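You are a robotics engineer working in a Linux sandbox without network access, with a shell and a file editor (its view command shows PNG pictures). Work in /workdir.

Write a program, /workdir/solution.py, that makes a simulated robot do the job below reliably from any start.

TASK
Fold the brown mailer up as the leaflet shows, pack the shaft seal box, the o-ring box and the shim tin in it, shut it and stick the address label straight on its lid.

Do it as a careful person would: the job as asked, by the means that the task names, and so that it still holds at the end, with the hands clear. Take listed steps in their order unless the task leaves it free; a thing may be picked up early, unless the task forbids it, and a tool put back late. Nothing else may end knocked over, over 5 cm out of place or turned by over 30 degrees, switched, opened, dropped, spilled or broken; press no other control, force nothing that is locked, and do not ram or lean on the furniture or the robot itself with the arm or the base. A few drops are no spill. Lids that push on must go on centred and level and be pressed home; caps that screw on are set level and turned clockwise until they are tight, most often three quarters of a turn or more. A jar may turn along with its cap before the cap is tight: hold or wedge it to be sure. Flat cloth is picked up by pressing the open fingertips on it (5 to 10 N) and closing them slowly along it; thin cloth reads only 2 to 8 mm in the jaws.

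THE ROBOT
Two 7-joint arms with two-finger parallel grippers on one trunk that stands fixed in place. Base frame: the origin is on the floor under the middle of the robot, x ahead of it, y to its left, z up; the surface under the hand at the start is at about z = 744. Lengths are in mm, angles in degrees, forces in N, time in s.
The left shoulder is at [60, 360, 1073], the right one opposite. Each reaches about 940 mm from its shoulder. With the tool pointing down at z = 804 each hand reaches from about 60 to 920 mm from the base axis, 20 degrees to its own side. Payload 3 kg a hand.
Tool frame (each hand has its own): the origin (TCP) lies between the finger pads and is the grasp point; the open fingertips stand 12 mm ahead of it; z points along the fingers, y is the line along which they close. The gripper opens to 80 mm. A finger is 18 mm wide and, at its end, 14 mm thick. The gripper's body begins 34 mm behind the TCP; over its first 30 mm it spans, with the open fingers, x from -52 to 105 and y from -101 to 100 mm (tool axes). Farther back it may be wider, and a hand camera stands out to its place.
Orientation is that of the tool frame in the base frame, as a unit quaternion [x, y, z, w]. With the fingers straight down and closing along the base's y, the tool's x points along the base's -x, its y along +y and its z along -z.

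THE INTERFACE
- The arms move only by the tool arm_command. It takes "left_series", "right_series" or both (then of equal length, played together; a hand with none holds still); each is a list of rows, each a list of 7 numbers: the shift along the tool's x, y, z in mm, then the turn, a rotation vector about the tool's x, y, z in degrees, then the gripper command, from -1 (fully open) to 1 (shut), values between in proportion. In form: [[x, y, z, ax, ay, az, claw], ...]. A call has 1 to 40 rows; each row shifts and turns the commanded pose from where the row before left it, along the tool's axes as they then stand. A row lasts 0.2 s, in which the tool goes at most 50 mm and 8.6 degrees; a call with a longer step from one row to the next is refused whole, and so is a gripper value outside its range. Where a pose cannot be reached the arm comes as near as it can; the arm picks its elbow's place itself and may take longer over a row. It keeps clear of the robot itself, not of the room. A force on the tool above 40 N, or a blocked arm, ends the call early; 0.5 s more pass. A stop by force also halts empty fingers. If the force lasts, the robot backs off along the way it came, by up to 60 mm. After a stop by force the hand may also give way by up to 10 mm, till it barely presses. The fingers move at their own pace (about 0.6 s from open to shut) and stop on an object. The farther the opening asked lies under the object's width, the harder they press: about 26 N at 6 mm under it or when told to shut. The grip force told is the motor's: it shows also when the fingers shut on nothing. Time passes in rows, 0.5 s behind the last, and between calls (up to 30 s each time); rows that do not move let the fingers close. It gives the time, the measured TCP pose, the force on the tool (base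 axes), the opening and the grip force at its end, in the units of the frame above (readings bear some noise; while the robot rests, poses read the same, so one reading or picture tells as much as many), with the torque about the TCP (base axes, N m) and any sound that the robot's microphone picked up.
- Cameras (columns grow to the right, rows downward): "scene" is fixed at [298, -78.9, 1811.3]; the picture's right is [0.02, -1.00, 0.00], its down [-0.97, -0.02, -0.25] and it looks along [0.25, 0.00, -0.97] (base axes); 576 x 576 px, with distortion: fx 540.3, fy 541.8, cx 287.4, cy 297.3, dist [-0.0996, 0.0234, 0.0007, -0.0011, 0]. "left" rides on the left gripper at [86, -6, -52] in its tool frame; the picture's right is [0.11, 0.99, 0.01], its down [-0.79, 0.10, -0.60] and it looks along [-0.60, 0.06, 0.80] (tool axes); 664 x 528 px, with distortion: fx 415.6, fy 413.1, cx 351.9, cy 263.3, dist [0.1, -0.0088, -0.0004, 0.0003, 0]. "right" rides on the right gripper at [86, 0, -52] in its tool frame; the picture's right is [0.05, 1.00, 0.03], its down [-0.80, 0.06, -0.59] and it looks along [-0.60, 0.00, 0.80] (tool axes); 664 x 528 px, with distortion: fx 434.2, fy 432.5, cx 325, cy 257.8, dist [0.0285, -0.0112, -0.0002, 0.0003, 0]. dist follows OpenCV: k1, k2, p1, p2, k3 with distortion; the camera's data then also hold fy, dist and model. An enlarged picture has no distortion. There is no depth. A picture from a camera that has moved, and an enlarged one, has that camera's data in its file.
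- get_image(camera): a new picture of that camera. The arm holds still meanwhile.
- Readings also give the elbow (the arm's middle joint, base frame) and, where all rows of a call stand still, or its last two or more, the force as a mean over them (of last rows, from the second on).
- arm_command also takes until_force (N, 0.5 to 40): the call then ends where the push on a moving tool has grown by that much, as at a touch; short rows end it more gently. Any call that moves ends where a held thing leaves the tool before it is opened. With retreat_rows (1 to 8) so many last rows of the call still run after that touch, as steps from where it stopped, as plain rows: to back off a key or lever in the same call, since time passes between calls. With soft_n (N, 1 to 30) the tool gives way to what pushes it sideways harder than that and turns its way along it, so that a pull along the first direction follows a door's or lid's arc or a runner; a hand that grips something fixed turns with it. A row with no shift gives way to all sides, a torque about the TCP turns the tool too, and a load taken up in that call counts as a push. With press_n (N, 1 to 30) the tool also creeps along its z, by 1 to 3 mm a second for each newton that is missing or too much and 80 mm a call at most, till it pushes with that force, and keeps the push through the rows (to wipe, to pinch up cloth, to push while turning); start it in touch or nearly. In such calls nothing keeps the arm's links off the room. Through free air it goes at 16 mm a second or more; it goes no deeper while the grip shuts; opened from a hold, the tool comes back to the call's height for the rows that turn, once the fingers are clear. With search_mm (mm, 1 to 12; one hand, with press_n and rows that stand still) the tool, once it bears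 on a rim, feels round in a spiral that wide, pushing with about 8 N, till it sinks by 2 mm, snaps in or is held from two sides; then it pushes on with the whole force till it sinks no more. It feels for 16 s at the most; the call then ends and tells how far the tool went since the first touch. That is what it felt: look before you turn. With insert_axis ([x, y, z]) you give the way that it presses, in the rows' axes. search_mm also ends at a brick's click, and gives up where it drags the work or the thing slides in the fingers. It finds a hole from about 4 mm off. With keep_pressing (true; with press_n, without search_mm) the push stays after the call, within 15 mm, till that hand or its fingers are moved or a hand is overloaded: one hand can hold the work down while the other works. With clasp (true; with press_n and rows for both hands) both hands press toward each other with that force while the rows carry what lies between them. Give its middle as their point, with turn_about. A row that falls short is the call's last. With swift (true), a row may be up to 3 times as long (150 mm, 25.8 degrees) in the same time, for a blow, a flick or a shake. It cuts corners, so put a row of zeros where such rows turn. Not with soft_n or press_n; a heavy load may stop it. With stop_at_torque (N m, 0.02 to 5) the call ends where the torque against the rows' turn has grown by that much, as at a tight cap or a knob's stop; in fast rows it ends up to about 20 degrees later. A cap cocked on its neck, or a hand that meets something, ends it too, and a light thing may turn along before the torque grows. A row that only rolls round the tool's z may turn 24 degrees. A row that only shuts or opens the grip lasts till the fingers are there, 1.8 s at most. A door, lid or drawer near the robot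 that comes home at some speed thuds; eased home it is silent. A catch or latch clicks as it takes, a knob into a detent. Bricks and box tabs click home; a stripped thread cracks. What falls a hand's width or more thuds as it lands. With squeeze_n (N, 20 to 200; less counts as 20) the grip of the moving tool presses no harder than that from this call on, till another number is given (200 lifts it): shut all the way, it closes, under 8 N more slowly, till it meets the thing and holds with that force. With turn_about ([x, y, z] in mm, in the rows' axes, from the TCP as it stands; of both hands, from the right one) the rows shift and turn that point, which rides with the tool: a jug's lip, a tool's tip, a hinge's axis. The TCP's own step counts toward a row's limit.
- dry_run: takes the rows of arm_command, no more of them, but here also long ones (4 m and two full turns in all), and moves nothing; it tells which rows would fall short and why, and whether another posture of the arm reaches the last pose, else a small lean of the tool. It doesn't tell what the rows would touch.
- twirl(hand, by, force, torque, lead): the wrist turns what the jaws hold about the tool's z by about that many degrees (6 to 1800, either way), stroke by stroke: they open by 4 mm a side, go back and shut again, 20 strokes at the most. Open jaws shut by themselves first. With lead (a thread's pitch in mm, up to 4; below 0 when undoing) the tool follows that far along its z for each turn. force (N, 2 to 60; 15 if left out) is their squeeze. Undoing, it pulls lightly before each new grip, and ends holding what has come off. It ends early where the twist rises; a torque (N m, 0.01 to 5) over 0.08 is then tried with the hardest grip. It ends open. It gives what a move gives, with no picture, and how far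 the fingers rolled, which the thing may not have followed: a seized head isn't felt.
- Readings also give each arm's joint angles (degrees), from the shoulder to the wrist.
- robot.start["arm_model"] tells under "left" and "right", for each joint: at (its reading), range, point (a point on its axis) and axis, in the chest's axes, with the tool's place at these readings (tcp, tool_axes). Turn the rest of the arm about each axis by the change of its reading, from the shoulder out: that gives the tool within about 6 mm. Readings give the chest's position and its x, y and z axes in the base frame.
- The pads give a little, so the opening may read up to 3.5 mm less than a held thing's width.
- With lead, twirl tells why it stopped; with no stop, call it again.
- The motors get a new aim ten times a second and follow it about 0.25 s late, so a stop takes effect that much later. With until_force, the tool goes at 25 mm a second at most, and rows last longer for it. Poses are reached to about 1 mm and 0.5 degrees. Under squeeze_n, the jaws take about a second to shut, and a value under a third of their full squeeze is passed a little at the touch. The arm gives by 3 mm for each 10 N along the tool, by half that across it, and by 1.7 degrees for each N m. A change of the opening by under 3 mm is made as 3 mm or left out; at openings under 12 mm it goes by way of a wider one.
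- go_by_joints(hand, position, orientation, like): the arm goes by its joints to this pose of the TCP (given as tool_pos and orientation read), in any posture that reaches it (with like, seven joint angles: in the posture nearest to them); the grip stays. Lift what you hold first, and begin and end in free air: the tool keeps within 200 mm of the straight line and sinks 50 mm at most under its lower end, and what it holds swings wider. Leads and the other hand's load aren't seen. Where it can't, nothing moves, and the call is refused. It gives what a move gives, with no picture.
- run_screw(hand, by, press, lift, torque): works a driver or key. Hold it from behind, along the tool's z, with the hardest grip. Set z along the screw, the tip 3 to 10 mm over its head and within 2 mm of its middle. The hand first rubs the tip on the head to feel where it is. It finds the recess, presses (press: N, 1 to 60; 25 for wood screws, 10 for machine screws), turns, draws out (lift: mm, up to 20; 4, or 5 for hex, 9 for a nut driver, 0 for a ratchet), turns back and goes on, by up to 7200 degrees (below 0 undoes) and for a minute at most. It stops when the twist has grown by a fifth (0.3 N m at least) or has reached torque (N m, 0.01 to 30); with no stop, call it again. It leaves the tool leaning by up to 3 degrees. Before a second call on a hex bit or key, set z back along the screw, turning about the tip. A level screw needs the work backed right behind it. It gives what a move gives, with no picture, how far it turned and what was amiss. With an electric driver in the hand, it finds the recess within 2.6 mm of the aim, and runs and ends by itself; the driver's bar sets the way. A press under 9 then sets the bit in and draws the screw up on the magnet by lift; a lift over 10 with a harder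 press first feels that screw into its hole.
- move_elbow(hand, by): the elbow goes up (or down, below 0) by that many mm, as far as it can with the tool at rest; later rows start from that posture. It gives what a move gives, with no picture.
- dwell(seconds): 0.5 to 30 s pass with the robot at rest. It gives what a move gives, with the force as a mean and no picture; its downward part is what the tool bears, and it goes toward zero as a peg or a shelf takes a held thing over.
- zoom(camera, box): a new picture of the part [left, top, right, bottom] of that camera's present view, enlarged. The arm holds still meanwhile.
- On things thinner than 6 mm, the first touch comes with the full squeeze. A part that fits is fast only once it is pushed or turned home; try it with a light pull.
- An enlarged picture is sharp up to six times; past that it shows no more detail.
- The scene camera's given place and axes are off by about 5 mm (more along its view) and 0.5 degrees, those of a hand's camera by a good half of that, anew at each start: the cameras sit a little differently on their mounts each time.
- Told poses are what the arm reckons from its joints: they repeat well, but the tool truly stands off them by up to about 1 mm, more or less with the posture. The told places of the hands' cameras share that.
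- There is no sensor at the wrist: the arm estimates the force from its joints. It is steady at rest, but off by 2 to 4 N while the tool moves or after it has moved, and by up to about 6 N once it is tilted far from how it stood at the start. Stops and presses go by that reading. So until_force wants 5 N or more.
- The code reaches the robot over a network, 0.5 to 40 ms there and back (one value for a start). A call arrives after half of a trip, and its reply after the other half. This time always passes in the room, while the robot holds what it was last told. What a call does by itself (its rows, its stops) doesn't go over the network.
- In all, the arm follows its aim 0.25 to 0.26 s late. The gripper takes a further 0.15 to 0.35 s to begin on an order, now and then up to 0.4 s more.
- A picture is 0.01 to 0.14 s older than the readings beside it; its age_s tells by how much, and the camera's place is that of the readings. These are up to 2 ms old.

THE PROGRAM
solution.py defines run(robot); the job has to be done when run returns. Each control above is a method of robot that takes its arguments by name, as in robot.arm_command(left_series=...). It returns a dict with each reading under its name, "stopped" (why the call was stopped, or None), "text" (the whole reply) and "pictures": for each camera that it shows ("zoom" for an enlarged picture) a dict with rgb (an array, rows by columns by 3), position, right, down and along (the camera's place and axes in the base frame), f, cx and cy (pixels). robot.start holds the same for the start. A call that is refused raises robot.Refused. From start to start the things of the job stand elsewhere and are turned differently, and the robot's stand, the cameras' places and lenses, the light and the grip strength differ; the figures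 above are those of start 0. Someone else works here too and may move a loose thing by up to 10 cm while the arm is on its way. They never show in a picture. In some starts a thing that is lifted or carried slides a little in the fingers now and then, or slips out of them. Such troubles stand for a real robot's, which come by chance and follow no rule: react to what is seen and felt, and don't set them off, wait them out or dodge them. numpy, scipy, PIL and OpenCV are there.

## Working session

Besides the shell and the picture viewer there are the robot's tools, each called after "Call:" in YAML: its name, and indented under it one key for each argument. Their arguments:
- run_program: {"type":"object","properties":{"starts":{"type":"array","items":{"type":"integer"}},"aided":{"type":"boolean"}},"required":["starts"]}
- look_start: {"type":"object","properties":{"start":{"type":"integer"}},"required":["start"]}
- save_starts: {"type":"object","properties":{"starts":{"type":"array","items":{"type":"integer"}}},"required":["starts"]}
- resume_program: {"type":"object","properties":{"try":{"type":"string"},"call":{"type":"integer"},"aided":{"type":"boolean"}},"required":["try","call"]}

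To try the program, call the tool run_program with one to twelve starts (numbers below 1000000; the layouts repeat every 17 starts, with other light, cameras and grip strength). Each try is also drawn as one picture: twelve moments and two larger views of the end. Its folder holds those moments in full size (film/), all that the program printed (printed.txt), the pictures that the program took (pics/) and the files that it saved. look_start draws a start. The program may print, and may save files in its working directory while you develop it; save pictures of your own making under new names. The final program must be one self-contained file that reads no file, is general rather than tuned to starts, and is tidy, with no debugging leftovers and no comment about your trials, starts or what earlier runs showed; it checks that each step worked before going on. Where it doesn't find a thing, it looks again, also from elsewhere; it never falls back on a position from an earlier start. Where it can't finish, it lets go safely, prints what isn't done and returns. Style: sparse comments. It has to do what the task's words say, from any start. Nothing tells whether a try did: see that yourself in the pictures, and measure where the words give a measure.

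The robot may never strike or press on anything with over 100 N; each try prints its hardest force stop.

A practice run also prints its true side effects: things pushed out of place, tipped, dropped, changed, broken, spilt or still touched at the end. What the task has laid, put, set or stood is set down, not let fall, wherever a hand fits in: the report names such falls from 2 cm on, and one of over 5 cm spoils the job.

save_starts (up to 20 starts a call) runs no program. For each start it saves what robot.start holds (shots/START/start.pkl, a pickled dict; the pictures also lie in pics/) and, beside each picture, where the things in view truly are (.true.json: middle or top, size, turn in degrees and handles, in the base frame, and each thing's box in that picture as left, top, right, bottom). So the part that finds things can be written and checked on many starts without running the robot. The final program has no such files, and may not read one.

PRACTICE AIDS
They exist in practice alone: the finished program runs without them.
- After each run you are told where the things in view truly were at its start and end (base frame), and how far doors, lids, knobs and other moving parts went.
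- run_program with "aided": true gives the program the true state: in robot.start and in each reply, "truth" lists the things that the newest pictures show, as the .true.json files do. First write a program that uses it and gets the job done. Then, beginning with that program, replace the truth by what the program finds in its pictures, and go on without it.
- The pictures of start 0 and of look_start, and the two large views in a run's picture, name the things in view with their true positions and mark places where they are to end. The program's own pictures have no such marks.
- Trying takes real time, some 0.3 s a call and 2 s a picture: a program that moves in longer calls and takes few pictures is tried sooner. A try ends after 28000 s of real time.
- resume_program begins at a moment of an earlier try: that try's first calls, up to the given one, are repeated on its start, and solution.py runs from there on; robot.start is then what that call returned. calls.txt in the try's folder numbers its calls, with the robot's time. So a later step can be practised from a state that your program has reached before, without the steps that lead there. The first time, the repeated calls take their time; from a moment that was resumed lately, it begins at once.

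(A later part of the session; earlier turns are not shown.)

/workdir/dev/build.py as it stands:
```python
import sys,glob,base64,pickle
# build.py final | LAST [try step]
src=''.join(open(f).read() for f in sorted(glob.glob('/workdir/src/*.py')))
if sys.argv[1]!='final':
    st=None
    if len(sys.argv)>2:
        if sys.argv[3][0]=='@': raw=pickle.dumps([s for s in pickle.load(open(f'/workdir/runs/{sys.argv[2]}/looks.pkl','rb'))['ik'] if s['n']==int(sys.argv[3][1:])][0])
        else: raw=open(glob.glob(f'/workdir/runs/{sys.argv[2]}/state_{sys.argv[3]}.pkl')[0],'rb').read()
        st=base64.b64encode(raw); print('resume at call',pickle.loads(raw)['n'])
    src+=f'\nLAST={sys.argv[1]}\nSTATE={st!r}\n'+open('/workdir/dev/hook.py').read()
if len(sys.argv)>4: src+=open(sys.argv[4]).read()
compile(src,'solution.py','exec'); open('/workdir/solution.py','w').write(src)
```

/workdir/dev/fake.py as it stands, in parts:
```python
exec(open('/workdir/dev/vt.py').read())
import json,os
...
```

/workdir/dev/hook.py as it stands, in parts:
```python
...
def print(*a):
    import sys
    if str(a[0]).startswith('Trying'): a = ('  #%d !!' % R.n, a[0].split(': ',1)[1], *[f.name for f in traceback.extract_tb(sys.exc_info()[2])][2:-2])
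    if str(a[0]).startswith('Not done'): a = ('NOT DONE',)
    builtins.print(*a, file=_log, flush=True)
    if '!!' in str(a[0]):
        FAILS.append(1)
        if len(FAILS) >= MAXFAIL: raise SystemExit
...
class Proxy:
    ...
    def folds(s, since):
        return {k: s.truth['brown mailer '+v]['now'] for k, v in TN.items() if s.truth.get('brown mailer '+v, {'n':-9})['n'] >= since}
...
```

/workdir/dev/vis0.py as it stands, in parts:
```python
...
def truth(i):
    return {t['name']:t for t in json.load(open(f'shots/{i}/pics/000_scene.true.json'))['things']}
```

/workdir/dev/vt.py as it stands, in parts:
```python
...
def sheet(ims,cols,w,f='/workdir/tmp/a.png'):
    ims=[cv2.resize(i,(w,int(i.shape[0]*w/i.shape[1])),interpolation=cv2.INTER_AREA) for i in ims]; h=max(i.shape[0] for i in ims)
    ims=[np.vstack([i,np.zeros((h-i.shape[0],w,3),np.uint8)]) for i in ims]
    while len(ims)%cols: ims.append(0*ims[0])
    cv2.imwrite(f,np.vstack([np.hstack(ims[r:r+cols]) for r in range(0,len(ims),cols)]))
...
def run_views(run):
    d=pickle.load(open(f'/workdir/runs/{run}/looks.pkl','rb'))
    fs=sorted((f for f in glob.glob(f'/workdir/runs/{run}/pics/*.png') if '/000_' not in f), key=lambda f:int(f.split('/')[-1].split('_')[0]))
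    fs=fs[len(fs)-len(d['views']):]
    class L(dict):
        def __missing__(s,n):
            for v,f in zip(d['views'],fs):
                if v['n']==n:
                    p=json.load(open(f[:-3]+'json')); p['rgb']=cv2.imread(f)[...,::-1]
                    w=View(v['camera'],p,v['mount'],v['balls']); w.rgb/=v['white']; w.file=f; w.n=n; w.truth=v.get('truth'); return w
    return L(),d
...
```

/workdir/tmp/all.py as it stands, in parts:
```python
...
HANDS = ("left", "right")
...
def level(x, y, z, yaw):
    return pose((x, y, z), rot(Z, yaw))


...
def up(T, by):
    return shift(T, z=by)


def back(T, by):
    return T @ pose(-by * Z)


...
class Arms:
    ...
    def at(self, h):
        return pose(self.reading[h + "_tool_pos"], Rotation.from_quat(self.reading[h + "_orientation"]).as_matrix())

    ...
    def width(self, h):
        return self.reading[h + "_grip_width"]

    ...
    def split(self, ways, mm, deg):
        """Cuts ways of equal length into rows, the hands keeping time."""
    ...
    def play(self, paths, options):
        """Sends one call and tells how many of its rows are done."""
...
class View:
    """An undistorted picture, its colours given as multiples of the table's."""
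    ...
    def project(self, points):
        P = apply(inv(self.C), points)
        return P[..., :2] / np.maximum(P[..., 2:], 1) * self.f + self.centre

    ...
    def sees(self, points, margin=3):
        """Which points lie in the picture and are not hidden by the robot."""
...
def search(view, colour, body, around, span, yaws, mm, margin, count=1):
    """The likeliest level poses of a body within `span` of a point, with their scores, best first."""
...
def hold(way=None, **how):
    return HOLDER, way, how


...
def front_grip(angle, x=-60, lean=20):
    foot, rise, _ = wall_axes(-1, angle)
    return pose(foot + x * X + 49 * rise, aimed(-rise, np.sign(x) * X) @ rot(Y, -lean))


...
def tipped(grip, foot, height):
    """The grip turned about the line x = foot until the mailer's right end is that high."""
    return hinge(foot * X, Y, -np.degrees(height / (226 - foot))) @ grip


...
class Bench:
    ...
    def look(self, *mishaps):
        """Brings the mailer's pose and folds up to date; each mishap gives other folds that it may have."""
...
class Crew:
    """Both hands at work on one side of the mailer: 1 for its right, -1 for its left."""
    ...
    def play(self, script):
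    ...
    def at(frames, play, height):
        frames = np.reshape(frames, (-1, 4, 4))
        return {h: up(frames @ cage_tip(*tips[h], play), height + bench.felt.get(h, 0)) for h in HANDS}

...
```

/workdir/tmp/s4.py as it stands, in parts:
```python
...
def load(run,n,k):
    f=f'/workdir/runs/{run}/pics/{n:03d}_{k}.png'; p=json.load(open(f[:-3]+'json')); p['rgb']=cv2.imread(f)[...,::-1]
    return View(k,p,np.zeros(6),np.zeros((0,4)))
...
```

```bash
cd /workdir && cat > tmp/z1.py <<'EOF'
exec(open('/workdir/dev/vt.py').read())
run='125_start830022'
ims=[]
for f in sorted(glob.glob(f'/workdir/runs/{run}/pics/*.png'),key=lambda f:int(f.split('/')[-1].split('_')[0])):
    n=int(f.split('/')[-1].split('_')[0])
    if not 580<n<660: continue
    p=json.load(open(f[:-3]+'json')); p['rgb']=cv2.imread(f)[...,::-1]
    v=View('x',p,np.zeros(6),np.zeros((0,4)))
    P=np.array([[583,359,765.]]); u=v.project(P)[0]; r=int(70*v.f[0]/np.linalg.norm(P[0]-v.C[:3,3]))
    if not v.sees(P)[0]: continue
    im=cv2.getRectSubPix(np.clip(v.rgb,0,255).astype(np.uint8)[...,::-1].copy(),(2*r,2*r),tuple(u))
    im=cv2.resize(im,(280,280),interpolation=cv2.INTER_CUBIC); cv2.putText(im,f.split('/')[-1],(2,14),0,0.5,(0,255,255))
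    ims.append(im)
sheet(ims,5,280)
EOF
OMP_NUM_THREADS=1 python3 tmp/z1.py
```

```text
(no output)
```

View /workdir/tmp/a.png

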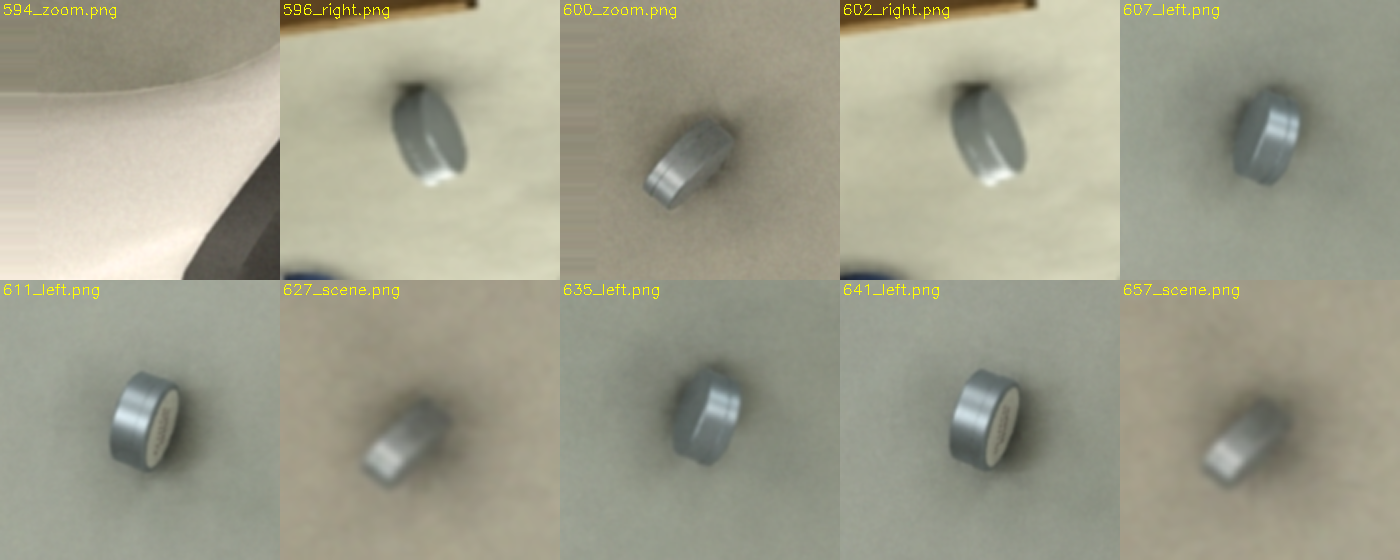

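```bash
cd /workdir && cat runs/126_start830023/log.txt | head -60; tail -3 runs/126_start830023/calls.txt; grep -c zoom runs/126_start830023/calls.txt; ls runs/126_start830023/pics | sort -n | tail -3; cat runs/125_start830023/printed.txt; ls dev
```

```text
[0] #0 t0 
  #44 feel 0.9 z743.0/743.5
  #52 find o-ring box 1.0 err (0,-0,0,0) size (-3,-3,0)
[1] #58 t89 (333,77,13) z743.9
  #58 route (474,74,-68) -> (437,74,-87)
  #68 feel -0.1 -0.1 z743.9/743.5
  #76 look 0.96 moved(-0,4,1)
  #107 look 0.97 F75
[2] #110 t167 
  #110 route (441,75,-86) -> (441,75,-86)
  #141 look 0.93 B45
  #163 look 0.94 F74 B89 L5
[3] #166 t264 
end #166 t264 cpu 21 real 338
164 263.7 s zoom
165 263.7 s get_image
166 263.8 s get_image
10
197_left.png
198_right.json
198_right.png
Trying to raise the back wall: the back wall did not come up
Trying to raise the back wall: a pose was out of reach
Trying to raise the back wall: a pose was out of reach
b.sh
bad.sh
build.py
dbg.py
dur.py
e1.py
e10.py
e11.py
e12.py
e13.py
e14_label.py
e15_label.py
e2.py
e3.py
e4.py
e5.py
e6.py
e7.py
e8.py
e9.py
ed
ed.py
ends.py
f1.py
f2.py
f3.py
fake.py
hook.py
kall.sh
kin.py
last.sh
last3.py
lib0.py
lib1.py
lock.sh
model.py
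mont.py
mv.sh
pics.py
q.py
rect.py
rep.py
shot.py
shut.py
surv.py
tilt.py
vis0.py
vt.py
x1.py
x2.py
```

```bash
cd /workdir && python3 - <<'EOF'
import json,glob,collections
c=collections.defaultdict(list)
for f in glob.glob('shots/*/pics/000_scene.true.json'):
    t=json.load(open(f)); t=t['things'] if isinstance(t,dict) else t
    for x in t:
        if not x['name'].startswith('brown mailer '): c[x['name']].append((x.get('size'),x.get('tilt')))
for k,v in c.items(): print(k,len(v),v[0], collections.Counter(str(t) for s,t in v).most_common(4))
EOF
sed -n 1,140p src/d_scripts.py
```

```text
brown mailer 145 ([186.0, 118.0, 3.0], 0) [('0', 145)]
shaft seal box 144 ([50.0, 50.0, 18.0], 0) [('0', 144)]
o-ring box 145 ([65.0, 42.0, 16.0], 0) [('0', 145)]
shim tin 144 ([47.0, 47.0, 18.0], 0) [('0', 144)]
address label 140 ([60.0, 85.0, 0.0], 0) [('0', 140)]
label feeder 104 ([120.0, 118.0, 75.0], 0) [('0', 104)]
mailer leaflet 25 ([420.0, 193.0, 265.0], 0) [('0', 25)]
blue work t-shirt 2 (None, None) [('None', 2)]


# ---------------------------------------------------------------- manoeuvres
# A script lists the moves of two hands in the mailer's frame, with the worker on the right and the
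# holder on the left. For the other side it is mirrored.

WORKER, HOLDER = range(2)
LOOK = (None, None, {})


def work(way=None, **how):
    return WORKER, way, how


def hold(way=None, **how):
    return HOLDER, way, how


def wall_axes(end, angle):
    """Of the front (-1) or back (1) wall: its foot, the way up it, and its inner normal."""
    c, s = cs(angle)
    return 59.0 * end * Y, np.array([0, end * c, s]), np.array([0, -end * s, c])


def lid_frame(lid, wall=88):
    return pose(59 * Y, rot(X, wall)) @ pose(63 * Y, rot(X, lid))


def tuck_frame(lid, tuck, wall=88):
    return lid_frame(lid, wall) @ pose(114.4 * Y, rot(X, tuck))


def front_grip(angle, x=-60, lean=20):
    foot, rise, _ = wall_axes(-1, angle)
    return pose(foot + x * X + 49 * rise, aimed(-rise, np.sign(x) * X) @ rot(Y, -lean))


SIDE_GRIP = hand((-89.7, -33, 40), lean=(0, -20))
UPRIGHT_GRIP = hand((-89.7, -20, 40), (0, 1))


def press_down(T):
    return [hold([up(T, 60), up(T, 8)]), hold(up(T, -6), mm=2)]


def leave(grip):
    return [hold(grip), hold(gap=40, rest=3), hold(back(grip, 55), mm=20, free=True)]


def front_script(over):
    """Scoops the front wall up where it overhangs the table, pinches it and creases it."""
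    def scoop(y, z):  # leans more than the raised wall, whose edge would otherwise catch on the pad
        return hand((55, y, z), (1, 0), (0, -26), (0, 40, 12))

    def lift(angle, reach=49):
        c, s = np.multiply(cs(angle), np.interp(angle, [20, 45], [56, reach]))
        return scoop(-59 - c, s)

    def pinch(angle, gap=0):
        return front_grip(angle, 55, np.interp(angle, [68, 90], [10, 0])) @ pose(-max(0, gap / 2 - 1.5) * Y)

    press = hand((-15, 80, 1.5), (-1, 0), (-18, -0.5), (9, 54, 12))
    rest = 0.6 * over
    return [hold(up(press, 90), gap=80, far=True), work(scoop(-140, 80), gap=80, far=True), LOOK,
            *press_down(press),
            work([scoop(-138, 60), scoop(-138, -10), scoop(-121, -10)], mm=15),
            work([scoop(-116, -9), lift(20)], mm=5), work(arc(lift, 20, 72)), work(lift(71, 37), mm=2.5),
            *[work(pinch(68, gap), gap=gap, deg=2) for gap in (80, 60, 40, 20)], work(pinch(68), gap=0, rest=4),
            hold([up(press, 110), hand((-230, 80, 150), (-1, 0))]),
            work(arc(pinch, 68, over), rest=32), work(arc(pinch, over, rest)), work(gap=44, rest=4),
            work(back(pinch(rest), 70), mm=15)]


def tipped(grip, foot, height):
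    """The grip turned about the line x = foot until the mailer's right end is that high."""
    return hinge(foot * X, Y, -np.degrees(height / (226 - foot))) @ grip


def back_lift_script(front):
    """Tips the blank up by its front wall, gets a finger under the lid and lifts it."""
    def lift(angle, clear=0):
        c, s = cs(np.interp(angle, [30, 80], [58, 35]))
        R = aimed((-s, 0, -c), -Y) @ rot(Z, -np.interp(angle, [0, 20, 90, 100], [0, 25, 90, 100]))
        point = 59 * Y + rot(X, angle) @ [np.interp(angle, [20, 70], [68, 56]) + clear, 196, -1.5]
        return pose(point - R @ [0, -40, -2], R)

    press, grip = hand((-45, -18, 1.5), lean=(0, -12), at=(9, 0, 12)), front_grip(front, lean=-5)
    return [work(up(lift(13, 50), 110), gap=80, far=True), work(shift(lift(13, 50), y=25)),
            hold(tipped(grip, -226, 130), deg=4), work([lift(13, 35), lift(13)], mm=20), hold(up(grip, 1), deg=3),
            hold(gap=50, rest=4), hold(back(grip, 60), mm=15, free=True),
            hold([up(hand((-80, -40, 0), (-1, -1)), 130), up(press, 120)], gap=80),
            hold(up(press, 25)), hold([up(press, 5), up(press, -7)], mm=(4, 2)),
            work(arc(lift, 13, 100, 6), rest=12),
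            work(arc(lift, 100, 40, 6) + [lift(40, 40), up(lift(40, 50), 70)]), hold(up(press, 110))]


def back_over_script(angle, over):
    """Lays the back wall over the floor and presses its crease."""
    def point(angle, reach, off=0):
        return 59 * Y + rot(X, angle) @ [45, reach, -off]

    def push(angle, reach=218):
        return hand(point(angle, reach), (1, 0), (10, np.interp(angle, [90, 148], [0, 32])), (0, -40, 12))

    def root(angle, reach=56, off=1.5, lean=25):
        return hand(point(angle, reach, off), (1, 0), (5, lean), (0, 14, 12))

    def ease(angle):
        return root(angle, 215, lean=np.interp(angle, [80, 125], [10, 32]))

    press, low = hand((-190, 0, 1.5), (-1, 0)), angle - 8
    return [hold(up(press, 100), gap=80, far=True), work(up(push(low + 2, 245), 70), gap=80, far=True), LOOK,
            *press_down(press), work([push(low + 2, 245), push(low - 1, 232), push(low)]),
            work(arc(push, low, 148, 5)), work(root(143, 140, lean=32), mm=15), work(gap=0),
            work([root(133, 64, 3, 30), root(133)], mm=15), work(arc(root, 133, over, 2), rest=40),
            work(arc(root, over, 133, 5) + [root(133, 64, 3, 30), root(130, 140, lean=32), ease(125)], mm=15),
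            work(arc(ease, 125, 80) + [up(ease(80), 50)]), hold(up(press, 100))]


def lid_forward_script(lid):
    """Pushes the lid forward, which stands the back wall upright again."""
    def push(angle):
        return hand(59 * Y + rot(X, angle) @ [45, 218, -1.5], (1, 0), (14, 0), (0, -20, 12))

    low = 68 + 0.7 * min(lid, 0)
    return [work(shift(push(low), 0, 30, 60), gap=40, far=True), work(shift(push(low), 0, 30), mm=20),
            work(arc(push, low, 98, 4), rest=16),
            work(arc(push, 98, 80, 4) + [shift(push(80), 30, 0, 60)])]


def lid_back_script(lid):
    def push(angle):
        return hand(apply(lid_frame(angle), (55, 145, 1.5)), lean=(5, 0), at=(-9, 0, 12))

    return [work(up(push(lid + 13), 55), gap=20, far=True), work(push(lid + 13)),
            work(arc(push, lid + 13, -35), rest=8), work(arc(push, -35, 5) + [hand((200, -20, 210))])]


def ear_script(end, wall):
    foot, rise, inward = wall_axes(end, wall)
```

View /workdir/runs/125_start830022/pics/611_left.png

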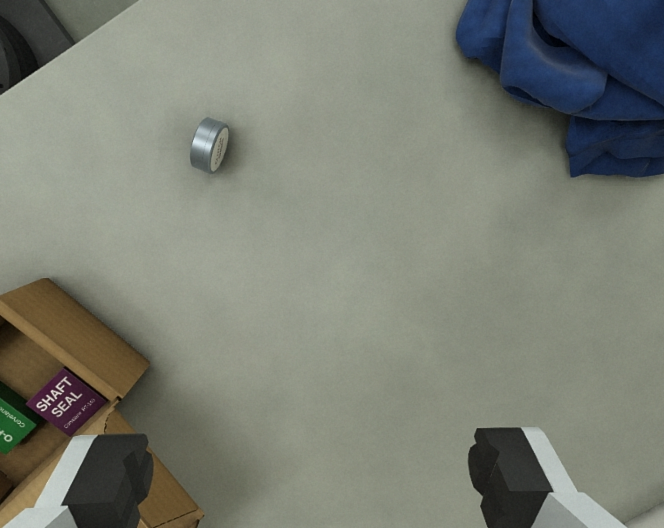

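```bash
cd /workdir && awk '$1>=95 && $1<=290 {printf "%s:%s:%s ", $1,$2,substr($4,1,3)}' runs/125_start830023/calls.txt; echo; echo; awk '$1>=95 {printf "%s:%s:%s ", $1,$2,substr($4,1,3)}' runs/126_start830023/calls.txt; echo; cat dev/mv.sh; sh dev/mv.sh 126_start830023 110 142
```

```text
95:142.5:arm 96:143.7:arm 97:144.9:arm 98:146.5:arm 99:149.6:arm 100:151.8:arm 101:159.3:arm 102:161.5:arm 103:163.8:arm 104:165.4:arm 105:167.5:arm 106:169.7:arm 107:169.7:zoo 108:169.7:get 109:169.8:get 110:175.2:arm 111:176.8:arm 112:178.6:arm 113:178.7:zoo 114:178.7:get 115:178.7:get 116:180.7:arm 117:182.8:arm 118:183.6:arm 119:183.6:zoo 120:183.6:get 121:183.6:get 122:186.3:arm 123:187.5:mov 124:188.4:arm 125:189.3:mov 126:190.7:arm 127:192.2:arm 128:193.2:mov 129:194.5:arm 130:196.4:arm 131:198.1:arm 132:200.6:arm 133:202.2:arm 134:204.3:arm 135:205.7:arm 136:206.9:arm 137:209.9:arm 138:213.3:arm 139:214.3:mov 140:217.4:arm 141:220.8:arm 142:221.7:arm 143:222.5:arm 144:224.5:arm 145:225.5:arm 146:226.6:mov 147:229.6:arm 148:229.7:zoo 149:229.7:get 150:229.7:get 151:231.1:arm 152:232.1:arm 153:232.1:zoo 154:232.1:get 155:232.1:get 156:237.1:arm 157:240.0:arm 158:240.1:zoo 159:240.1:get 160:240.1:get 161:241.6:arm 162:243.7:arm 163:244.4:arm 164:244.4:zoo 165:244.4:get 166:244.5:get 167:247.5:arm 168:248.3:arm 169:249.3:mov 170:250.6:arm 171:252.1:arm 172:253.4:arm 173:255.2:arm 174:258.2:arm 175:260.8:arm 176:263.6:arm 177:264.4:arm 178:265.3:arm 179:265.4:zoo 180:265.4:get 181:265.4:get 182:271.1:arm 183:273.4:arm 184:273.5:zoo 185:273.5:get 186:273.5:get 187:275.0:arm 188:277.1:arm 189:277.9:arm 190:277.9:zoo 191:277.9:get 192:277.9:get 193:280.7:arm 194:282.3:arm 195:283.8:arm 196:285.2:arm 197:287.0:arm 198:289.1:arm 199:290.6:arm 200:293.6:arm 201:294.3:arm 202:295.4:arm 203:298.4:arm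 204:304.3:arm 205:307.5:arm 206:309.2:arm 207:309.9:arm 208:311.9:arm 209:314.6:arm 210:314.6:zoo 211:314.7:get 212:314.7:get 213:317.4:arm 214:318.4:mov 215:320.6:arm 216:320.6:zoo 217:320.6:get 218:320.7:get 219:322.2:arm 220:324.3:arm 221:325.0:arm 222:326.2:arm 223:332.1:arm 224:334.5:arm 225:335.8:arm 226:337.8:arm 227:346.4:arm 228:349.3:arm 229:353.5:arm 230:355.6:arm 231:356.7:arm 232:358.5:arm 233:360.4:arm 234:360.4:zoo 235:360.4:get 236:360.4:get 237:362.6:arm 238:367.1:arm 239:367.1:zoo 240:367.1:get 241:367.2:get 242:368.6:arm 243:371.0:arm 244:372.7:arm 245:373.5:arm 246:375.0:arm 247:375.0:zoo 248:375.1:get 249:375.1:get 250:376.0:arm 251:377.7:arm 252:378.8:arm 253:384.6:arm 254:387.3:arm 255:387.3:get 256:388.8:arm 257:389.7:arm 258:391.0:arm 259:394.1:arm 260:397.3:arm 261:398.4:arm 262:400.1:arm 263:401.2:arm 264:402.1:arm 265:405.7:arm 266:409.2:arm 267:410.6:mov 268:412.1:arm 269:412.1:zoo 270:412.1:get 271:412.1:get 272:413.7:arm 273:415.8:arm 274:420.4:arm 275:421.8:arm 276:422.6:arm 277:422.6:zoo 278:422.6:get 279:422.6:get 280:424.4:arm 281:425.5:mov 282:427.0:arm 283:428.5:arm 284:435.1:arm 285:437.6:arm 286:440.5:arm 287:441.5:arm 288:443.0:arm 289:444.1:mov 290:446.9:arm 

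95:138.6:arm 96:139.8:arm 97:141.1:arm 98:142.3:arm 99:143.8:arm 100:147.1:arm 101:149.3:arm 102:156.8:arm 103:159.0:arm 104:161.3:arm 105:162.8:arm 106:165.8:arm 107:167.2:arm 108:167.2:zoo 109:167.2:get 110:167.2:get 111:172.3:arm 112:174.5:arm 113:174.5:zoo 114:174.5:get 115:174.5:get 116:176.0:arm 117:178.1:arm 118:178.8:arm 119:178.8:zoo 120:178.9:get 121:178.9:get 122:182.4:arm 123:183.5:mov 124:185.1:arm 125:186.0:mov 126:187.3:arm 127:188.9:arm 128:190.2:arm 129:191.9:arm 130:194.1:arm 131:195.4:arm 132:198.3:arm 133:199.7:arm 134:200.9:arm 135:203.6:arm 136:209.6:arm 137:212.9:arm 138:213.8:arm 139:214.6:arm 140:216.6:arm 141:220.0:arm 142:220.0:zoo 143:220.0:get 144:220.1:get 145:222.6:arm 146:224.6:arm 147:224.6:zoo 148:224.6:get 149:224.7:get 150:226.1:arm 151:228.0:arm 152:229.4:arm 153:234.5:arm 154:236.8:arm 155:238.4:arm 156:240.3:arm 157:248.8:arm 158:251.8:arm 159:255.9:arm 160:258.0:arm 161:259.1:arm 162:261.7:arm 163:263.7:arm 164:263.7:zoo 165:263.7:get 166:263.8:get 
#!/bin/bash
awk -v a=$2 -v b=$3 '{n=substr($1,2)+0; if(n>=a&&n<=b)print}' /workdir/runs/$1/moves.txt | sed 's/-0\b/0/g' | cut -c1-200
#111  L(-284,42,311) f(-2,-1,-1) g80 j33 r(284,3,311) f(-1,0,0) g80 j31 M(0,0,0)/0 t0 
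#112  l(-284,42,311) f(-2,-1,1) g80 j33 R(56,-80,83) f(-1,2,0) g70 j39 M(0,0,0)/0 t0 
#116  l(-284,42,311) f(-2,0,0) g80 j33 R(61,-68,35) f(-1,1,-1) g70 j44 M(0,0,0)/0 t0 
#117  l(-284,42,311) f(-2,0,0) g80 j33 R(61,-68,35) f(-1,1,-1) g3 j44 M(0,1,0)/0 t0 
#118  l(-284,42,311) f(-2,0,0) g80 j33 R(61,-68,35) f(-1,1,-1) g3 j44 M(0,1,0)/0 t0 
#122  L(-85,239,178) f(-1,0,2) g80 j32 r(60,-68,35) f(-1,2,1) g3 j44 M(0,1,0)/0 t0 
#123 move_elbow L(-86,239,179) f(-1,0,2) g80 j21 r(60,-68,35) f(-2,2,1) g3 j44 M(0,1,0)/0 t0 
#124  L(-85,247,142) f(0,0,2) g80 j19 r(60,-68,35) f(-1,2,1) g3 j44 M(0,1,0)/0 t0 
#125 move_elbow L(-85,247,141) f(-1,0,2) g80 j22 r(60,-68,35) f(-1,2,1) g3 j44 M(0,1,0)/0 t0 
#126  L(-85,264,68) f(-1,1,2) g80 j16 r(60,-68,35) f(-1,1,1) g3 j44 M(0,1,0)/0 t0 
#127  l(-85,264,68) f(0,1,1) g80 j16 R(77,-68,81) f(-2,3,-2) g3 j32 M(8,0,58)/0 t17 F68 rR2 iR2
#128  L(-36,238,68) f(-4,1,0) g80 j17 r(78,-68,81) f(-1,3,-2) g3 j32 M(9,2,58)/-1 t17 
#129  l(-36,238,68) f(-3,1,0) g80 j17 R(61,-67,36) f(1,1,1) g3 j43 M(0,1,8)/0 t7 F81 B2
#130  l(-35,239,68) f(-2,1,0) g80 j17 R(61,-67,36) f(0,2,1) g50 j43 M(0,1,7)/0 t7 F74
#131  l(-35,239,68) f(-2,1,1) g80 j17 R(55,-84,94) f(0,2,0) g50 j36 M(0,1,7)/0 t7 
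#132  l(-35,239,68) f(-2,1,0) g80 j17 R(69,-29,127) f(-1,1,-1) g80 j35 M(0,1,7)/0 t7 
#133  l(-36,239,68) f(-1,1,0) g80 j17 R(45,-9,123) f(-1,0,-2) g80 j30 M(0,0,7)/0 t7 
#134  l(-36,239,68) f(-1,1,0) g80 j17 R(46,-8,28) f(0,1,-2) g80 j22 M(0,0,7)/0 t7 
#135  l(-36,239,68) f(-2,1,0) g80 j17 R(45,-8,3) f(3,-3,19) g80 j19 M(0,1,0)/0 t0 B9 L7 sR0
#136  L(-53,-13,179) f(-2,2,1) g80 j12 r(45,-8,3) f(3,-2,19) g80 j19 M(0,1,0)/0 t0 B95 L10
#137  L(-84,182,210) f(0,2,-2) g80 j29 r(45,-7,3) f(3,-2,19) g80 j19 M(0,1,0)/0 t0 B44 L1
#138  l(-84,183,210) f(0,1,0) g80 j29 R(46,-8,74) f(0,0,0) g80 j27 M(0,1,0)/0 t0 
#139  l(-84,183,210) f(-1,1,0) g80 j29 R(46,-8,113) f(0,2,-1) g80 j31 M(0,1,0)/0 t0 
#140  L(-285,42,311) f(1,2,-1) g80 j31 r(45,-8,112) f(1,1,-1) g80 j31 M(0,1,0)/0 t0 
#141  l(-285,42,311) f(-1,1,0) g80 j31 R(283,4,311) f(-1,0,-2) g80 j31 M(0,1,0)/0 t0 
```

```bash
cd /workdir && cat > tmp/sync.py <<'EOF'

# take pose, folds and hands from the truth and the readings before the first step
_persist2, SYNCED = persist, []
def sync(b):
    a = b.arms
    a.aim = {h: a.at(h) for h in HANDS}; a.gap = {h: min(a.width(h), 80) for h in HANDS}
    for c in ('scene', 'left', 'right'): R.get_image(camera=c)
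    m = R.truth['brown mailer']; b.M = level(*m['centre'][:2], b.z + 1.5, m['yaw']); b.folds.update(R.folds(0))
    b.look()
def persist(b, *a):
    if not SYNCED: SYNCED.append(1); sync(b)
    return _persist2(b, *a)
EOF
python3 dev/build.py 2 126_start830023 2 tmp/sync.py
```

```text
resume at call 110
```

Call:
resume_program:
  try: "125_start830023"
  call: 109
  aided: true

```text
start 830023: the program ran to its end; ended at 372 s after 141 calls; force stops 0; side effects: none; picture: runs/127_start830023/film.png
truly, at the start (base frame, mm): brown mailer middle [474.0, 74.0, 745.0], turned -68.0 degrees; shaft seal box middle [616.0, 368.0, 752.0], turned 80.0 degrees; brown mailer inside top [478.0, 76.0, 746.0], turned -68.0 degrees; o-ring box middle [500.0, 524.0, 752.0], turned 4.0 degrees; shim tin middle [378.0, 438.0, 752.0], turned 157.0 degrees; address label middle [635.0, -177.0, 819.0], turned -94.0 degrees; brown mailer right lid wing middle [681.0, 46.0, 745.0], turned to 0.0 degrees (shut 90.0, open 0.0); brown mailer right back ear middle [601.0, 1.0, 745.0], turned to 0.0 degrees (shut 90.0, open 0.0); label feeder middle [676.0, -180.0, 781.0], turned -94.0 degrees; brown mailer lid middle [640.0, 143.0, 745.0], turned to -0.0 degrees (shut 90.0, open 0.0); brown mailer back wall middle [558.0, 109.0, 745.0], turned to -0.0 degrees (shut 90.0, open 0.0); brown mailer right outer wall middle [522.0, -41.0, 745.0], turned to -0.0 degrees (shut 90.0, open 0.0); brown mailer right wall top middle [535.0, -73.0, 745.0], turned to 0.0 degrees (shut 90.0, open 0.0); brown mailer right inner wall middle [548.0, -105.0, 745.0], turned to 0.0 degrees (shut 90.0, open 0.0); brown mailer left inner wall middle [400.0, 254.0, 745.0],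 turned to 0.0 degrees (shut 90.0, open 0.0); brown mailer left wall top middle [413.0, 222.0, 745.0], turned to 0.0 degrees (shut 90.0, open 0.0)
truly, at the end (base frame, mm): brown mailer middle [441.0, 79.0, 745.0], turned -86.0 degrees; shaft seal box middle [616.0, 368.0, 752.0], turned 80.0 degrees; brown mailer inside top [445.0, 79.0, 746.0], turned -86.0 degrees; o-ring box middle [500.0, 524.0, 752.0], turned 4.0 degrees; shim tin middle [378.0, 438.0, 752.0], turned 157.0 degrees; address label middle [635.0, -177.0, 819.0], turned -94.0 degrees; brown mailer left lid wing middle [489.0, 188.0, 866.0], turned to 1.2 degrees (shut 90.0, open 0.0); brown mailer right lid wing middle [505.0, -22.0, 866.0], turned to 1.2 degrees (shut 90.0, open 0.0); brown mailer tuck flap middle [492.0, 83.0, 950.0], turned to 0.9 degrees (shut 90.0, open 0.0); brown mailer right inner wall middle [455.0, -115.0, 745.0], turned to 0.1 degrees (shut 90.0, open 0.0); brown mailer left inner wall middle [427.0, 273.0, 746.0], turned to 0.9 degrees (shut 90.0, open 0.0); brown mailer left back ear middle [499.0, 199.0, 775.0], turned to -15.6 degrees (shut 90.0, open 0.0); brown mailer right back ear middle [516.0, -31.0, 775.0], turned to -15.7 degrees (shut 90.0, open 0.0); brown mailer right front ear middle [383.0, -42.0, 774.0], turned to 0.3 degrees (shut 90.0, open 0.0); brown mailer right wall top middle [453.0, -80.0, 745.0], turned to -0.1 degrees (shut 90.0, open 0.0); brown mailer left wall top middle [429.0, 238.0, 745.0], turned to 0.8 degrees (shut 90.0, open 0.0)
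truly, parts that move: brown mailer right lid wing turns from 90 (shut) to 0 (open) degrees: 0 at the start, 0 to 1.4 on the way, 1.2 at the end; brown mailer right back ear turns from 90 (shut) to 0 (open) degrees: 0 at the start, -34.2 to 1.8 on the way, -15.7 at the end; brown mailer lid turns from 90 (shut) to 0 (open) degrees: -0 at the start, -0 to 16.6 on the way, 4.2 at the end; brown mailer back wall turns from 90 (shut) to 0 (open) degrees: -0 at the start, -0.3 to 149.7 on the way, 89.1 at the end; brown mailer right outer wall turns from 90 (shut) to 0 (open) degrees: -0 at the start, -0.6 to 2.2 on the way, 0 at the end; brown mailer right wall top turns from 90 (shut) to 0 (open) degrees: 0 at the start, -0.2 to 2.7 on the way, -0.1 at the end; brown mailer right inner wall turns from 90 (shut) to 0 (open) degrees: 0 at the start, 0 to 2.3 on the way, 0.1 at the end; brown mailer left inner wall turns from 90 (shut) to 0 (open) degrees: 0 at the start, -0.1 to 1.2 on the way, 0.9 at the end
```

```bash
cd /workdir && cat runs/127_start830023/log.txt; sh dev/mv.sh 127_start830023 110 200
```

```text
[2] #118 t170 
  #118 route (441,75,-86) -> (441,75,-86)
  #154 look 0.54,0.96 moved(-1,3,-0) B0
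  #157 !! the back wall did not come up
  #162 route (442,77,-86) -> (442,77,-86)
  #189 look 0.54,0.97 moved(-1,2,-0) B0
  #192 !! the back wall did not come up
  #197 route (444,79,-87) -> (444,79,-87)
  #225 look 0.93 B45
  #248 look 0.94 F75 B89 L5
[3] #251 t372 
end #251 t372 cpu 21 real 349
#119  L(-285,44,311) f(-1,1,1) g80 j33 r(284,1,309) f(-2,1,-1) g80 j32 M(0,0,0)/0 t0 
#120  l(-285,44,311) f(-2,1,0) g80 j33 R(142,-50,168) f(0,1,-2) g70 j26 M(0,0,0)/0 t0 F74
#121  l(-286,43,311) f(-2,1,0) g80 j33 R(58,-82,85) f(-1,0,-1) g70 j38 M(0,0,0)/0 t0 
#125  l(-285,43,311) f(-2,1,1) g80 j33 R(62,-69,37) f(0,1,1) g70 j44 M(0,1,0)/0 t0 
#126  l(-285,44,311) f(-2,1,0) g80 j33 R(62,-69,37) f(0,2,0) g3 j44 M(-1,0,0)/0 t0 
#127  l(-285,44,311) f(-2,1,0) g80 j33 R(62,-69,37) f(0,2,1) g3 j44 M(-1,0,0)/0 t0 
#131  L(-86,239,179) f(-2,0,0) g80 j31 r(63,-68,37) f(0,1,0) g3 j44 M(0,0,0)/0 t0 
#132 move_elbow L(-86,239,179) f(-2,1,0) g80 j19 r(63,-68,37) f(0,2,0) g3 j44 M(0,0,0)/0 t0 
#133 move_elbow L(-86,239,178) f(-1,1,1) g80 j21 r(63,-68,37) f(0,1,0) g3 j44 M(0,0,0)/0 t0 
#134  L(-87,257,93) f(-1,2,1) g80 j15 r(63,-68,37) f(-1,2,0) g3 j44 M(0,0,0)/0 t0 
#135 move_elbow L(-86,257,93) f(-1,1,0) g80 j19 r(63,-68,37) f(0,2,0) g3 j44 M(0,0,0)/0 t0 
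#136  L(-86,263,68) f(-2,-1,2) g80 j17 r(63,-68,37) f(0,2,0) g3 j44 M(0,0,0)/0 t0 
#137  l(-86,263,68) f(-2,0,1) g80 j17 R(79,-68,82) f(1,1,-2) g3 j31 M(18,5,34)/-3 t8 F68
#138  L(-37,238,68) f(-2,1,1) g80 j18 r(79,-68,82) f(1,1,-2) g3 j31 M(19,5,35)/-3 t8 
#139  l(-36,237,69) f(-1,1,1) g80 j18 R(63,-68,42) f(6,1,15) g3 j42 M(-1,5,0)/0 t0 F74
#140  l(-36,238,69) f(-1,1,1) g80 j18 R(63,-68,42) f(0,2,1) g50 j42 M(-1,4,0)/0 t0 
#141  l(-36,238,69) f(-1,1,1) g80 j18 R(58,-84,94) f(-1,2,-2) g50 j35 M(-1,4,0)/0 t0 
#142  l(-36,238,69) f(-1,0,1) g80 j18 R(75,-35,130) f(0,-1,-2) g80 j36 M(-1,4,0)/0 t0 
#143  l(-36,238,69) f(-1,0,1) g80 j18 R(52,-14,125) f(0,1,-1) g80 j30 M(-1,4,0)/0 t0 
#144  l(-36,238,69) f(-1,0,1) g80 j18 R(45,-10,124) f(0,-1,-1) g80 j28 M(-1,4,0)/0 t0 
#145  l(-36,238,69) f(0,0,1) g80 j18 R(45,-10,28) f(-2,0,0) g80 j22 M(-1,4,0)/0 t0 
#146  l(-36,238,69) f(-1,1,1) g80 j18 R(45,-10,3) f(5,-1,17) g80 j19 M(-1,4,0)/0 t0 
#147  L(-54,-14,179) f(-2,2,1) g80 j9 r(45,-10,3) f(6,-1,17) g80 j19 M(-1,4,0)/0 t0 
#148  L(-85,182,210) f(-2,0,2) g80 j30 r(45,-10,3) f(5,-1,16) g80 j19 M(-1,4,0)/0 t0 
#149  l(-85,182,210) f(-2,0,1) g80 j30 R(46,-9,74) f(-1,1,-2) g80 j27 M(-1,4,0)/0 t0 
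#150  l(-85,183,210) f(-1,1,1) g80 j30 R(46,-9,113) f(-1,0,-1) g80 j30 M(-1,4,0)/0 t0 
#151  L(-286,44,312) f(-1,2,1) g80 j32 r(45,-10,113) f(-1,1,0) g80 j30 M(-1,4,0)/0 t0 
#152  l(-285,44,311) f(-2,1,2) g80 j32 R(69,-8,133) f(-1,0,-1) g80 j26 M(-1,4,0)/0 t0 
#153 move_elbow l(-286,44,312) f(-1,1,2) g80 j32 R(70,-8,133) f(-1,1,-1) g80 j37 M(-1,4,0)/0 t0 
#154  l(-286,44,312) f(-2,1,2) g80 j32 R(283,4,311) f(-1,1,-1) g80 j26 M(-1,4,0)/0 t0 
#158  L(-285,39,311) f(-1,1,2) g80 j32 r(284,4,311) f(-1,1,-1) g80 j26 M(0,1,0)/0 t0 
#159  l(-285,39,311) f(-1,1,2) g80 j32 R(283,3,311) f(-1,0,-1) g80 j26 M(0,1,0)/0 t0 
#163  L(-285,39,311) f(-1,1,2) g80 j32 r(283,3,311) f(-1,0,-1) g80 j26 M(0,1,0)/0 t0 
#164  l(-286,38,311) f(0,2,1) g80 j32 R(58,-82,84) f(0,3,0) g70 j47 M(0,1,0)/0 t0 
#168  l(-285,39,311) f(0,2,1) g80 j32 R(62,-69,35) f(-1,-1,1) g70 j48 M(0,1,0)/0 t0 
#169  l(-285,39,311) f(-1,1,1) g80 j32 R(62,-69,36) f(0,0,2) g3 j48 M(0,0,0)/0 t0 
#170  l(-285,39,311) f(-1,1,0) g80 j32 R(62,-69,36) f(0,0,2) g3 j48 M(0,0,0)/0 t0 
#174  L(-86,239,178) f(-1,0,0) g80 j27 r(63,-68,36) f(-1,-1,2) g3 j48 M(0,0,0)/0 t0 
#175  L(-85,264,69) f(0,1,2) g80 j18 r(62,-68,36) f(0,-1,1) g3 j48 M(0,0,0)/0 t0 
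#176  l(-85,264,69) f(0,1,2) g80 j18 R(79,-68,82) f(-1,2,-2) g3 j37 M(22,6,31)/-4 t7 F68
#177  L(-36,239,69) f(-1,0,0) g80 j19 r(79,-68,81) f(-1,1,-2) g3 j37 M(22,6,31)/-4 t7 
#178  l(-36,238,68) f(0,0,1) g80 j19 R(61,-68,43) f(4,1,16) g3 j49 M(0,4,0)/-1 t0 F74
#179  l(-36,238,68) f(0,0,1) g80 j19 R(61,-69,43) f(0,1,-1) g50 j49 M(-1,3,0)/-1 t0 
#180  l(-36,238,68) f(0,0,1) g80 j19 R(57,-84,93) f(1,1,-1) g50 j45 M(-1,3,0)/-1 t0 
#181  l(-36,238,68) f(0,1,1) g80 j19 R(46,-9,124) f(1,0,0) g80 j29 M(-1,3,0)/-1 t0 
#182  l(-36,238,68) f(0,1,0) g80 j19 R(46,-9,29) f(-1,1,0) g80 j20 M(-1,3,0)/-1 t0 
#183  l(-36,238,69) f(0,1,0) g80 j19 R(46,-9,3) f(5,-1,18) g80 j18 M(-1,3,0)/-1 t0 
#184  L(-53,-13,179) f(-1,3,1) g80 j10 r(46,-9,3) f(5,0,18) g80 j18 M(-1,3,0)/-1 t0 
#185  L(-85,182,211) f(-1,2,0) g80 j30 r(46,-9,3) f(3,1,18) g80 j18 M(-1,3,0)/-1 t0 
#186  l(-85,182,210) f(-1,2,0) g80 j30 R(47,-9,112) f(0,1,-2) g80 j28 M(-1,3,0)/-1 t0 
#187  L(-285,40,311) f(0,2,0) g80 j33 r(46,-9,113) f(1,0,-1) g80 j28 M(-1,3,0)/-1 t0 
#188  l(-286,40,311) f(-2,2,0) g80 j33 R(259,3,291) f(-2,1,-2) g80 j30 M(-1,3,0)/-1 t0 
#189  l(-286,40,311) f(-2,2,0) g80 j33 R(283,4,311) f(-2,1,-2) g80 j26 M(-1,3,0)/-1 t0 
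#193  L(-286,36,311) f(-2,2,0) g80 j33 r(284,4,311) f(-2,1,-2) g80 j27 M(0,1,0)/0 t0 
#194  l(-286,36,311) f(-2,2,0) g80 j33 R(283,4,311) f(-2,0,-2) g80 j27 M(0,1,0)/0 t0 
#198  L(-285,36,311) f(-2,2,0) g80 j33 r(284,4,311) f(-2,0,-2) g80 j27 M(0,0,0)/0 t0 
#199  l(-285,36,311) f(-1,2,-1) g80 j33 R(58,-82,83) f(1,0,0) g70 j46 M(0,0,0)/0 t0 
```

```bash
cd /workdir && sh dev/mv.sh 127_start830023 203 216; python3 - <<'EOF'
import glob,re,collections
rows=[]
for d in sorted(glob.glob('runs/*_start*'),key=lambda d:int(d.split('/')[1].split('_')[0])):
    k=int(d.split('/')[1].split('_')[0])
    if k<85: continue
    try: log=open(d+'/log.txt').read(); mv=open(d+'/moves.txt').read().splitlines()
    except Exception: continue
    a=re.search(r'\[2\] #(\d+)',log); b=re.search(r'\[3\] #(\d+)',log)
    if not a: continue
    a=int(a[1]); b=int(b[1]) if b else 10**6
    for l in mv:
        n=int(l.split()[0][1:])
        if a<n<b:
            m=re.search(r'([LR])\((-?\d+),(-?\d+),(-?\d+)\) f\S+ g(\d+)',l); t=re.search(r'M(\S+) t(\d+)',l)
            if m and t and 70<abs(int(m[2]))<90 and 72<int(m[4])<92 and int(m[5])<6 and -80<int(m[3])<-50: rows.append((d[5:],m[1],t[1],int(t[2]),m[2],m[3],m[4]))
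print(collections.Counter((r[1],r[3]) for r in rows))
for r in rows:
    if r[3]<16: print(r)
EOF
grep -l "back wall did not come up" runs/*/printed.txt runs/*/log.txt
```

```text
#203  l(-286,36,311) f(-1,2,-1) g80 j33 R(62,-69,35) f(0,-2,1) g70 j49 M(0,1,0)/0 t0 
#204  l(-286,36,311) f(-1,2,-1) g80 j33 R(63,-69,35) f(0,-1,1) g3 j49 M(0,1,0)/0 t0 
#205  l(-286,36,311) f(-1,2,-1) g80 j33 R(63,-69,35) f(0,-1,1) g3 j49 M(0,1,0)/0 t0 
#209  L(-85,239,178) f(0,2,2) g80 j29 r(63,-68,35) f(-1,-1,0) g3 j48 M(0,0,0)/0 t0 
#210  L(-85,264,69) f(-1,0,2) g80 j19 r(62,-68,35) f(0,0,-1) g3 j48 M(0,0,0)/0 t0 
#211  l(-86,264,68) f(-1,1,1) g80 j19 R(79,-68,81) f(0,0,-1) g3 j38 M(7,0,59)/1 t17 F68 sR2 rR3 iR2
#212  L(-36,240,69) f(-4,0,0) g80 j20 r(79,-67,80) f(1,0,-2) g3 j38 M(9,3,58)/-1 t17 
#213  l(-35,239,69) f(-2,2,0) g80 j20 R(63,-68,36) f(1,1,-2) g3 j49 M(1,0,8)/1 t7 F82 B2
#214  l(-35,239,69) f(-2,2,0) g80 j20 R(63,-68,36) f(1,2,-2) g50 j49 M(1,0,8)/1 t7 F74 rR1
#215  l(-35,239,69) f(-1,2,0) g80 j20 R(58,-85,93) f(0,0,-1) g50 j45 M(1,-1,8)/1 t7 
#216  l(-35,239,69) f(-1,1,0) g80 j20 R(46,-9,123) f(-1,1,-1) g80 j28 M(1,-1,8)/1 t7 
Counter({('R', 17): 62, ('R', 18): 12, ('L', 17): 11, ('L', 18): 6, ('R', 16): 2, ('R', 12): 1, ('R', 8): 1, ('R', 7): 1})
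('090_start129', 'R', '(13,0,48)/-2', 12, '77', '-69', '81')
('127_start830023', 'R', '(18,5,34)/-3', 8, '79', '-68', '82')
('127_start830023', 'R', '(22,6,31)/-4', 7, '79', '-68', '82')
runs/125_start830023/printed.txt
runs/068_start14/log.txt
runs/070_start2/log.txt
runs/071_start14/log.txt
runs/090_start129/log.txt
runs/127_start830023/log.txt
```

```bash
cd /workdir && cat tmp/sync.py > tmp/tip.py && cat >> tmp/tip.py <<'EOF'

def raise_back_wall(b):
    crew = Crew(b, -1); a = b.arms
    crew.play([hold(back(front_grip(74, lean=-5), 50), gap=70, far=True)])
    for rep in range(4):
        for x, deeper in ((-60, 0), (-60, -2), (-60, 6), (-35, 0)):
            R.get_image(camera='left')
            m = R.truth['brown mailer']; b.M = level(*m['centre'][:2], b.z + 1.5, m['yaw'])
            g = back(front_grip(74, x, lean=-5), -deeper)
            crew.play([hold(back(g, 30), gap=50), hold(g, mm=25), hold(gap=0, rest=3), hold(tipped(g, -226, 130), deg=4)])
            m = R.truth['brown mailer']
            print(x, deeper, 'tilt', m['tilt'], m['n'] == R.n, a.reading['right_wrist_torque'], a.reading['right_gripper_force'], a.width('right'))
            crew.play([hold(up(g, 5), deg=3), hold(gap=50, rest=3), hold(back(g, 30))])
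EOF
python3 dev/build.py 2 126_start830023 2 tmp/tip.py
```

```text
resume at call 110
```

Call:
resume_program:
  try: "125_start830023"
  call: 109
  aided: true

```text
start 830023: the program ran to its end; ended at 335 s after 147 calls; force stops 0; side effects: none; picture: runs/128_start830023/film.png
truly, at the start (base frame, mm): brown mailer middle [474.0, 74.0, 745.0], turned -68.0 degrees; shaft seal box middle [616.0, 368.0, 752.0], turned 80.0 degrees; brown mailer inside top [478.0, 76.0, 746.0], turned -68.0 degrees; o-ring box middle [500.0, 524.0, 752.0], turned 4.0 degrees; shim tin middle [378.0, 438.0, 752.0], turned 157.0 degrees; address label middle [635.0, -177.0, 819.0], turned -94.0 degrees; brown mailer right lid wing middle [681.0, 46.0, 745.0], turned to 0.0 degrees (shut 90.0, open 0.0); brown mailer right back ear middle [601.0, 1.0, 745.0], turned to 0.0 degrees (shut 90.0, open 0.0); label feeder middle [676.0, -180.0, 781.0], turned -94.0 degrees; brown mailer lid middle [640.0, 143.0, 745.0], turned to -0.0 degrees (shut 90.0, open 0.0); brown mailer back wall middle [558.0, 109.0, 745.0], turned to -0.0 degrees (shut 90.0, open 0.0); brown mailer right outer wall middle [522.0, -41.0, 745.0], turned to -0.0 degrees (shut 90.0, open 0.0); brown mailer right wall top middle [535.0, -73.0, 745.0], turned to 0.0 degrees (shut 90.0, open 0.0); brown mailer right inner wall middle [548.0, -105.0, 745.0], turned to 0.0 degrees (shut 90.0, open 0.0); brown mailer left inner wall middle [400.0, 254.0, 745.0], turned to 0.0 degrees (shut 90.0, open 0.0); brown mailer left wall top middle [413.0, 222.0, 745.0], turned to 0.0 degrees (shut 90.0, open 0.0)
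truly, at the end (base frame, mm): brown mailer middle [422.0, 73.0, 745.0], turned -86.0 degrees; shaft seal box middle [616.0, 368.0, 752.0], turned 80.0 degrees; brown mailer inside top [426.0, 73.0, 747.0], turned -86.0 degrees; o-ring box middle [500.0, 524.0, 752.0], turned 4.0 degrees; shim tin middle [378.0, 438.0, 752.0], turned 157.0 degrees; address label middle [635.0, -177.0, 819.0], turned -94.0 degrees; brown mailer front wall middle [354.0, 68.0, 775.0], turned to 72.3 degrees (shut 90.0, open 0.0); brown mailer right front ear middle [363.0, -48.0, 774.0], turned to 1.3 degrees (shut 90.0, open 0.0); brown mailer right outer wall middle [431.0, -52.0, 745.0], turned to 0.5 degrees (shut 90.0, open 0.0); brown mailer left front ear middle [346.0, 184.0, 774.0], turned to -0.0 degrees (shut 90.0, open 0.0); brown mailer right wall top middle [434.0, -87.0, 746.0], turned to 1.2 degrees (shut 90.0, open 0.0); brown mailer back wall middle [512.0, 79.0, 745.0], turned to -0.0 degrees (shut 90.0, open 0.0); brown mailer left outer wall middle [413.0, 198.0, 745.0], turned to -0.0 degrees (shut 90.0, open 0.0); brown mailer right inner wall middle [436.0, -121.0, 747.0], turned to 1.3 degrees (shut 90.0, open 0.0); brown mailer right back ear middle [519.0, -37.0, 745.0], turned to 1.1 degrees (shut 90.0, open 0.0); brown mailer left wall top middle [411.0, 232.0, 745.0], turned to 0.1 degrees (shut 90.0, open 0.0)
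truly, parts that move: brown mailer right lid wing turns from 90 (shut) to 0 (open) degrees: 0 at the start, 0 to 1.4 on the way, 1.4 at the end; brown mailer right back ear turns from 90 (shut) to 0 (open) degrees: 0 at the start, 0 to 1.3 on the way, 1.1 at the end; brown mailer lid turns from 90 (shut) to 0 (open) degrees: -0 at the start, -0 to -0 on the way, -0 at the end; brown mailer back wall turns from 90 (shut) to 0 (open) degrees: -0 at the start, -0.1 to 0.9 on the way, -0 at the end; brown mailer right outer wall turns from 90 (shut) to 0 (open) degrees: -0 at the start, -0 to 2.1 on the way, 0.5 at the end; brown mailer right wall top turns from 90 (shut) to 0 (open) degrees: 0 at the start, 0 to 3 on the way, 1.2 at the end; brown mailer right inner wall turns from 90 (shut) to 0 (open) degrees: 0 at the start, 0 to 2.6 on the way, 1.3 at the end; brown mailer left inner wall turns from 90 (shut) to 0 (open) degrees: 0 at the start, -0.1 to 0 on the way, -0.1 at the end
```

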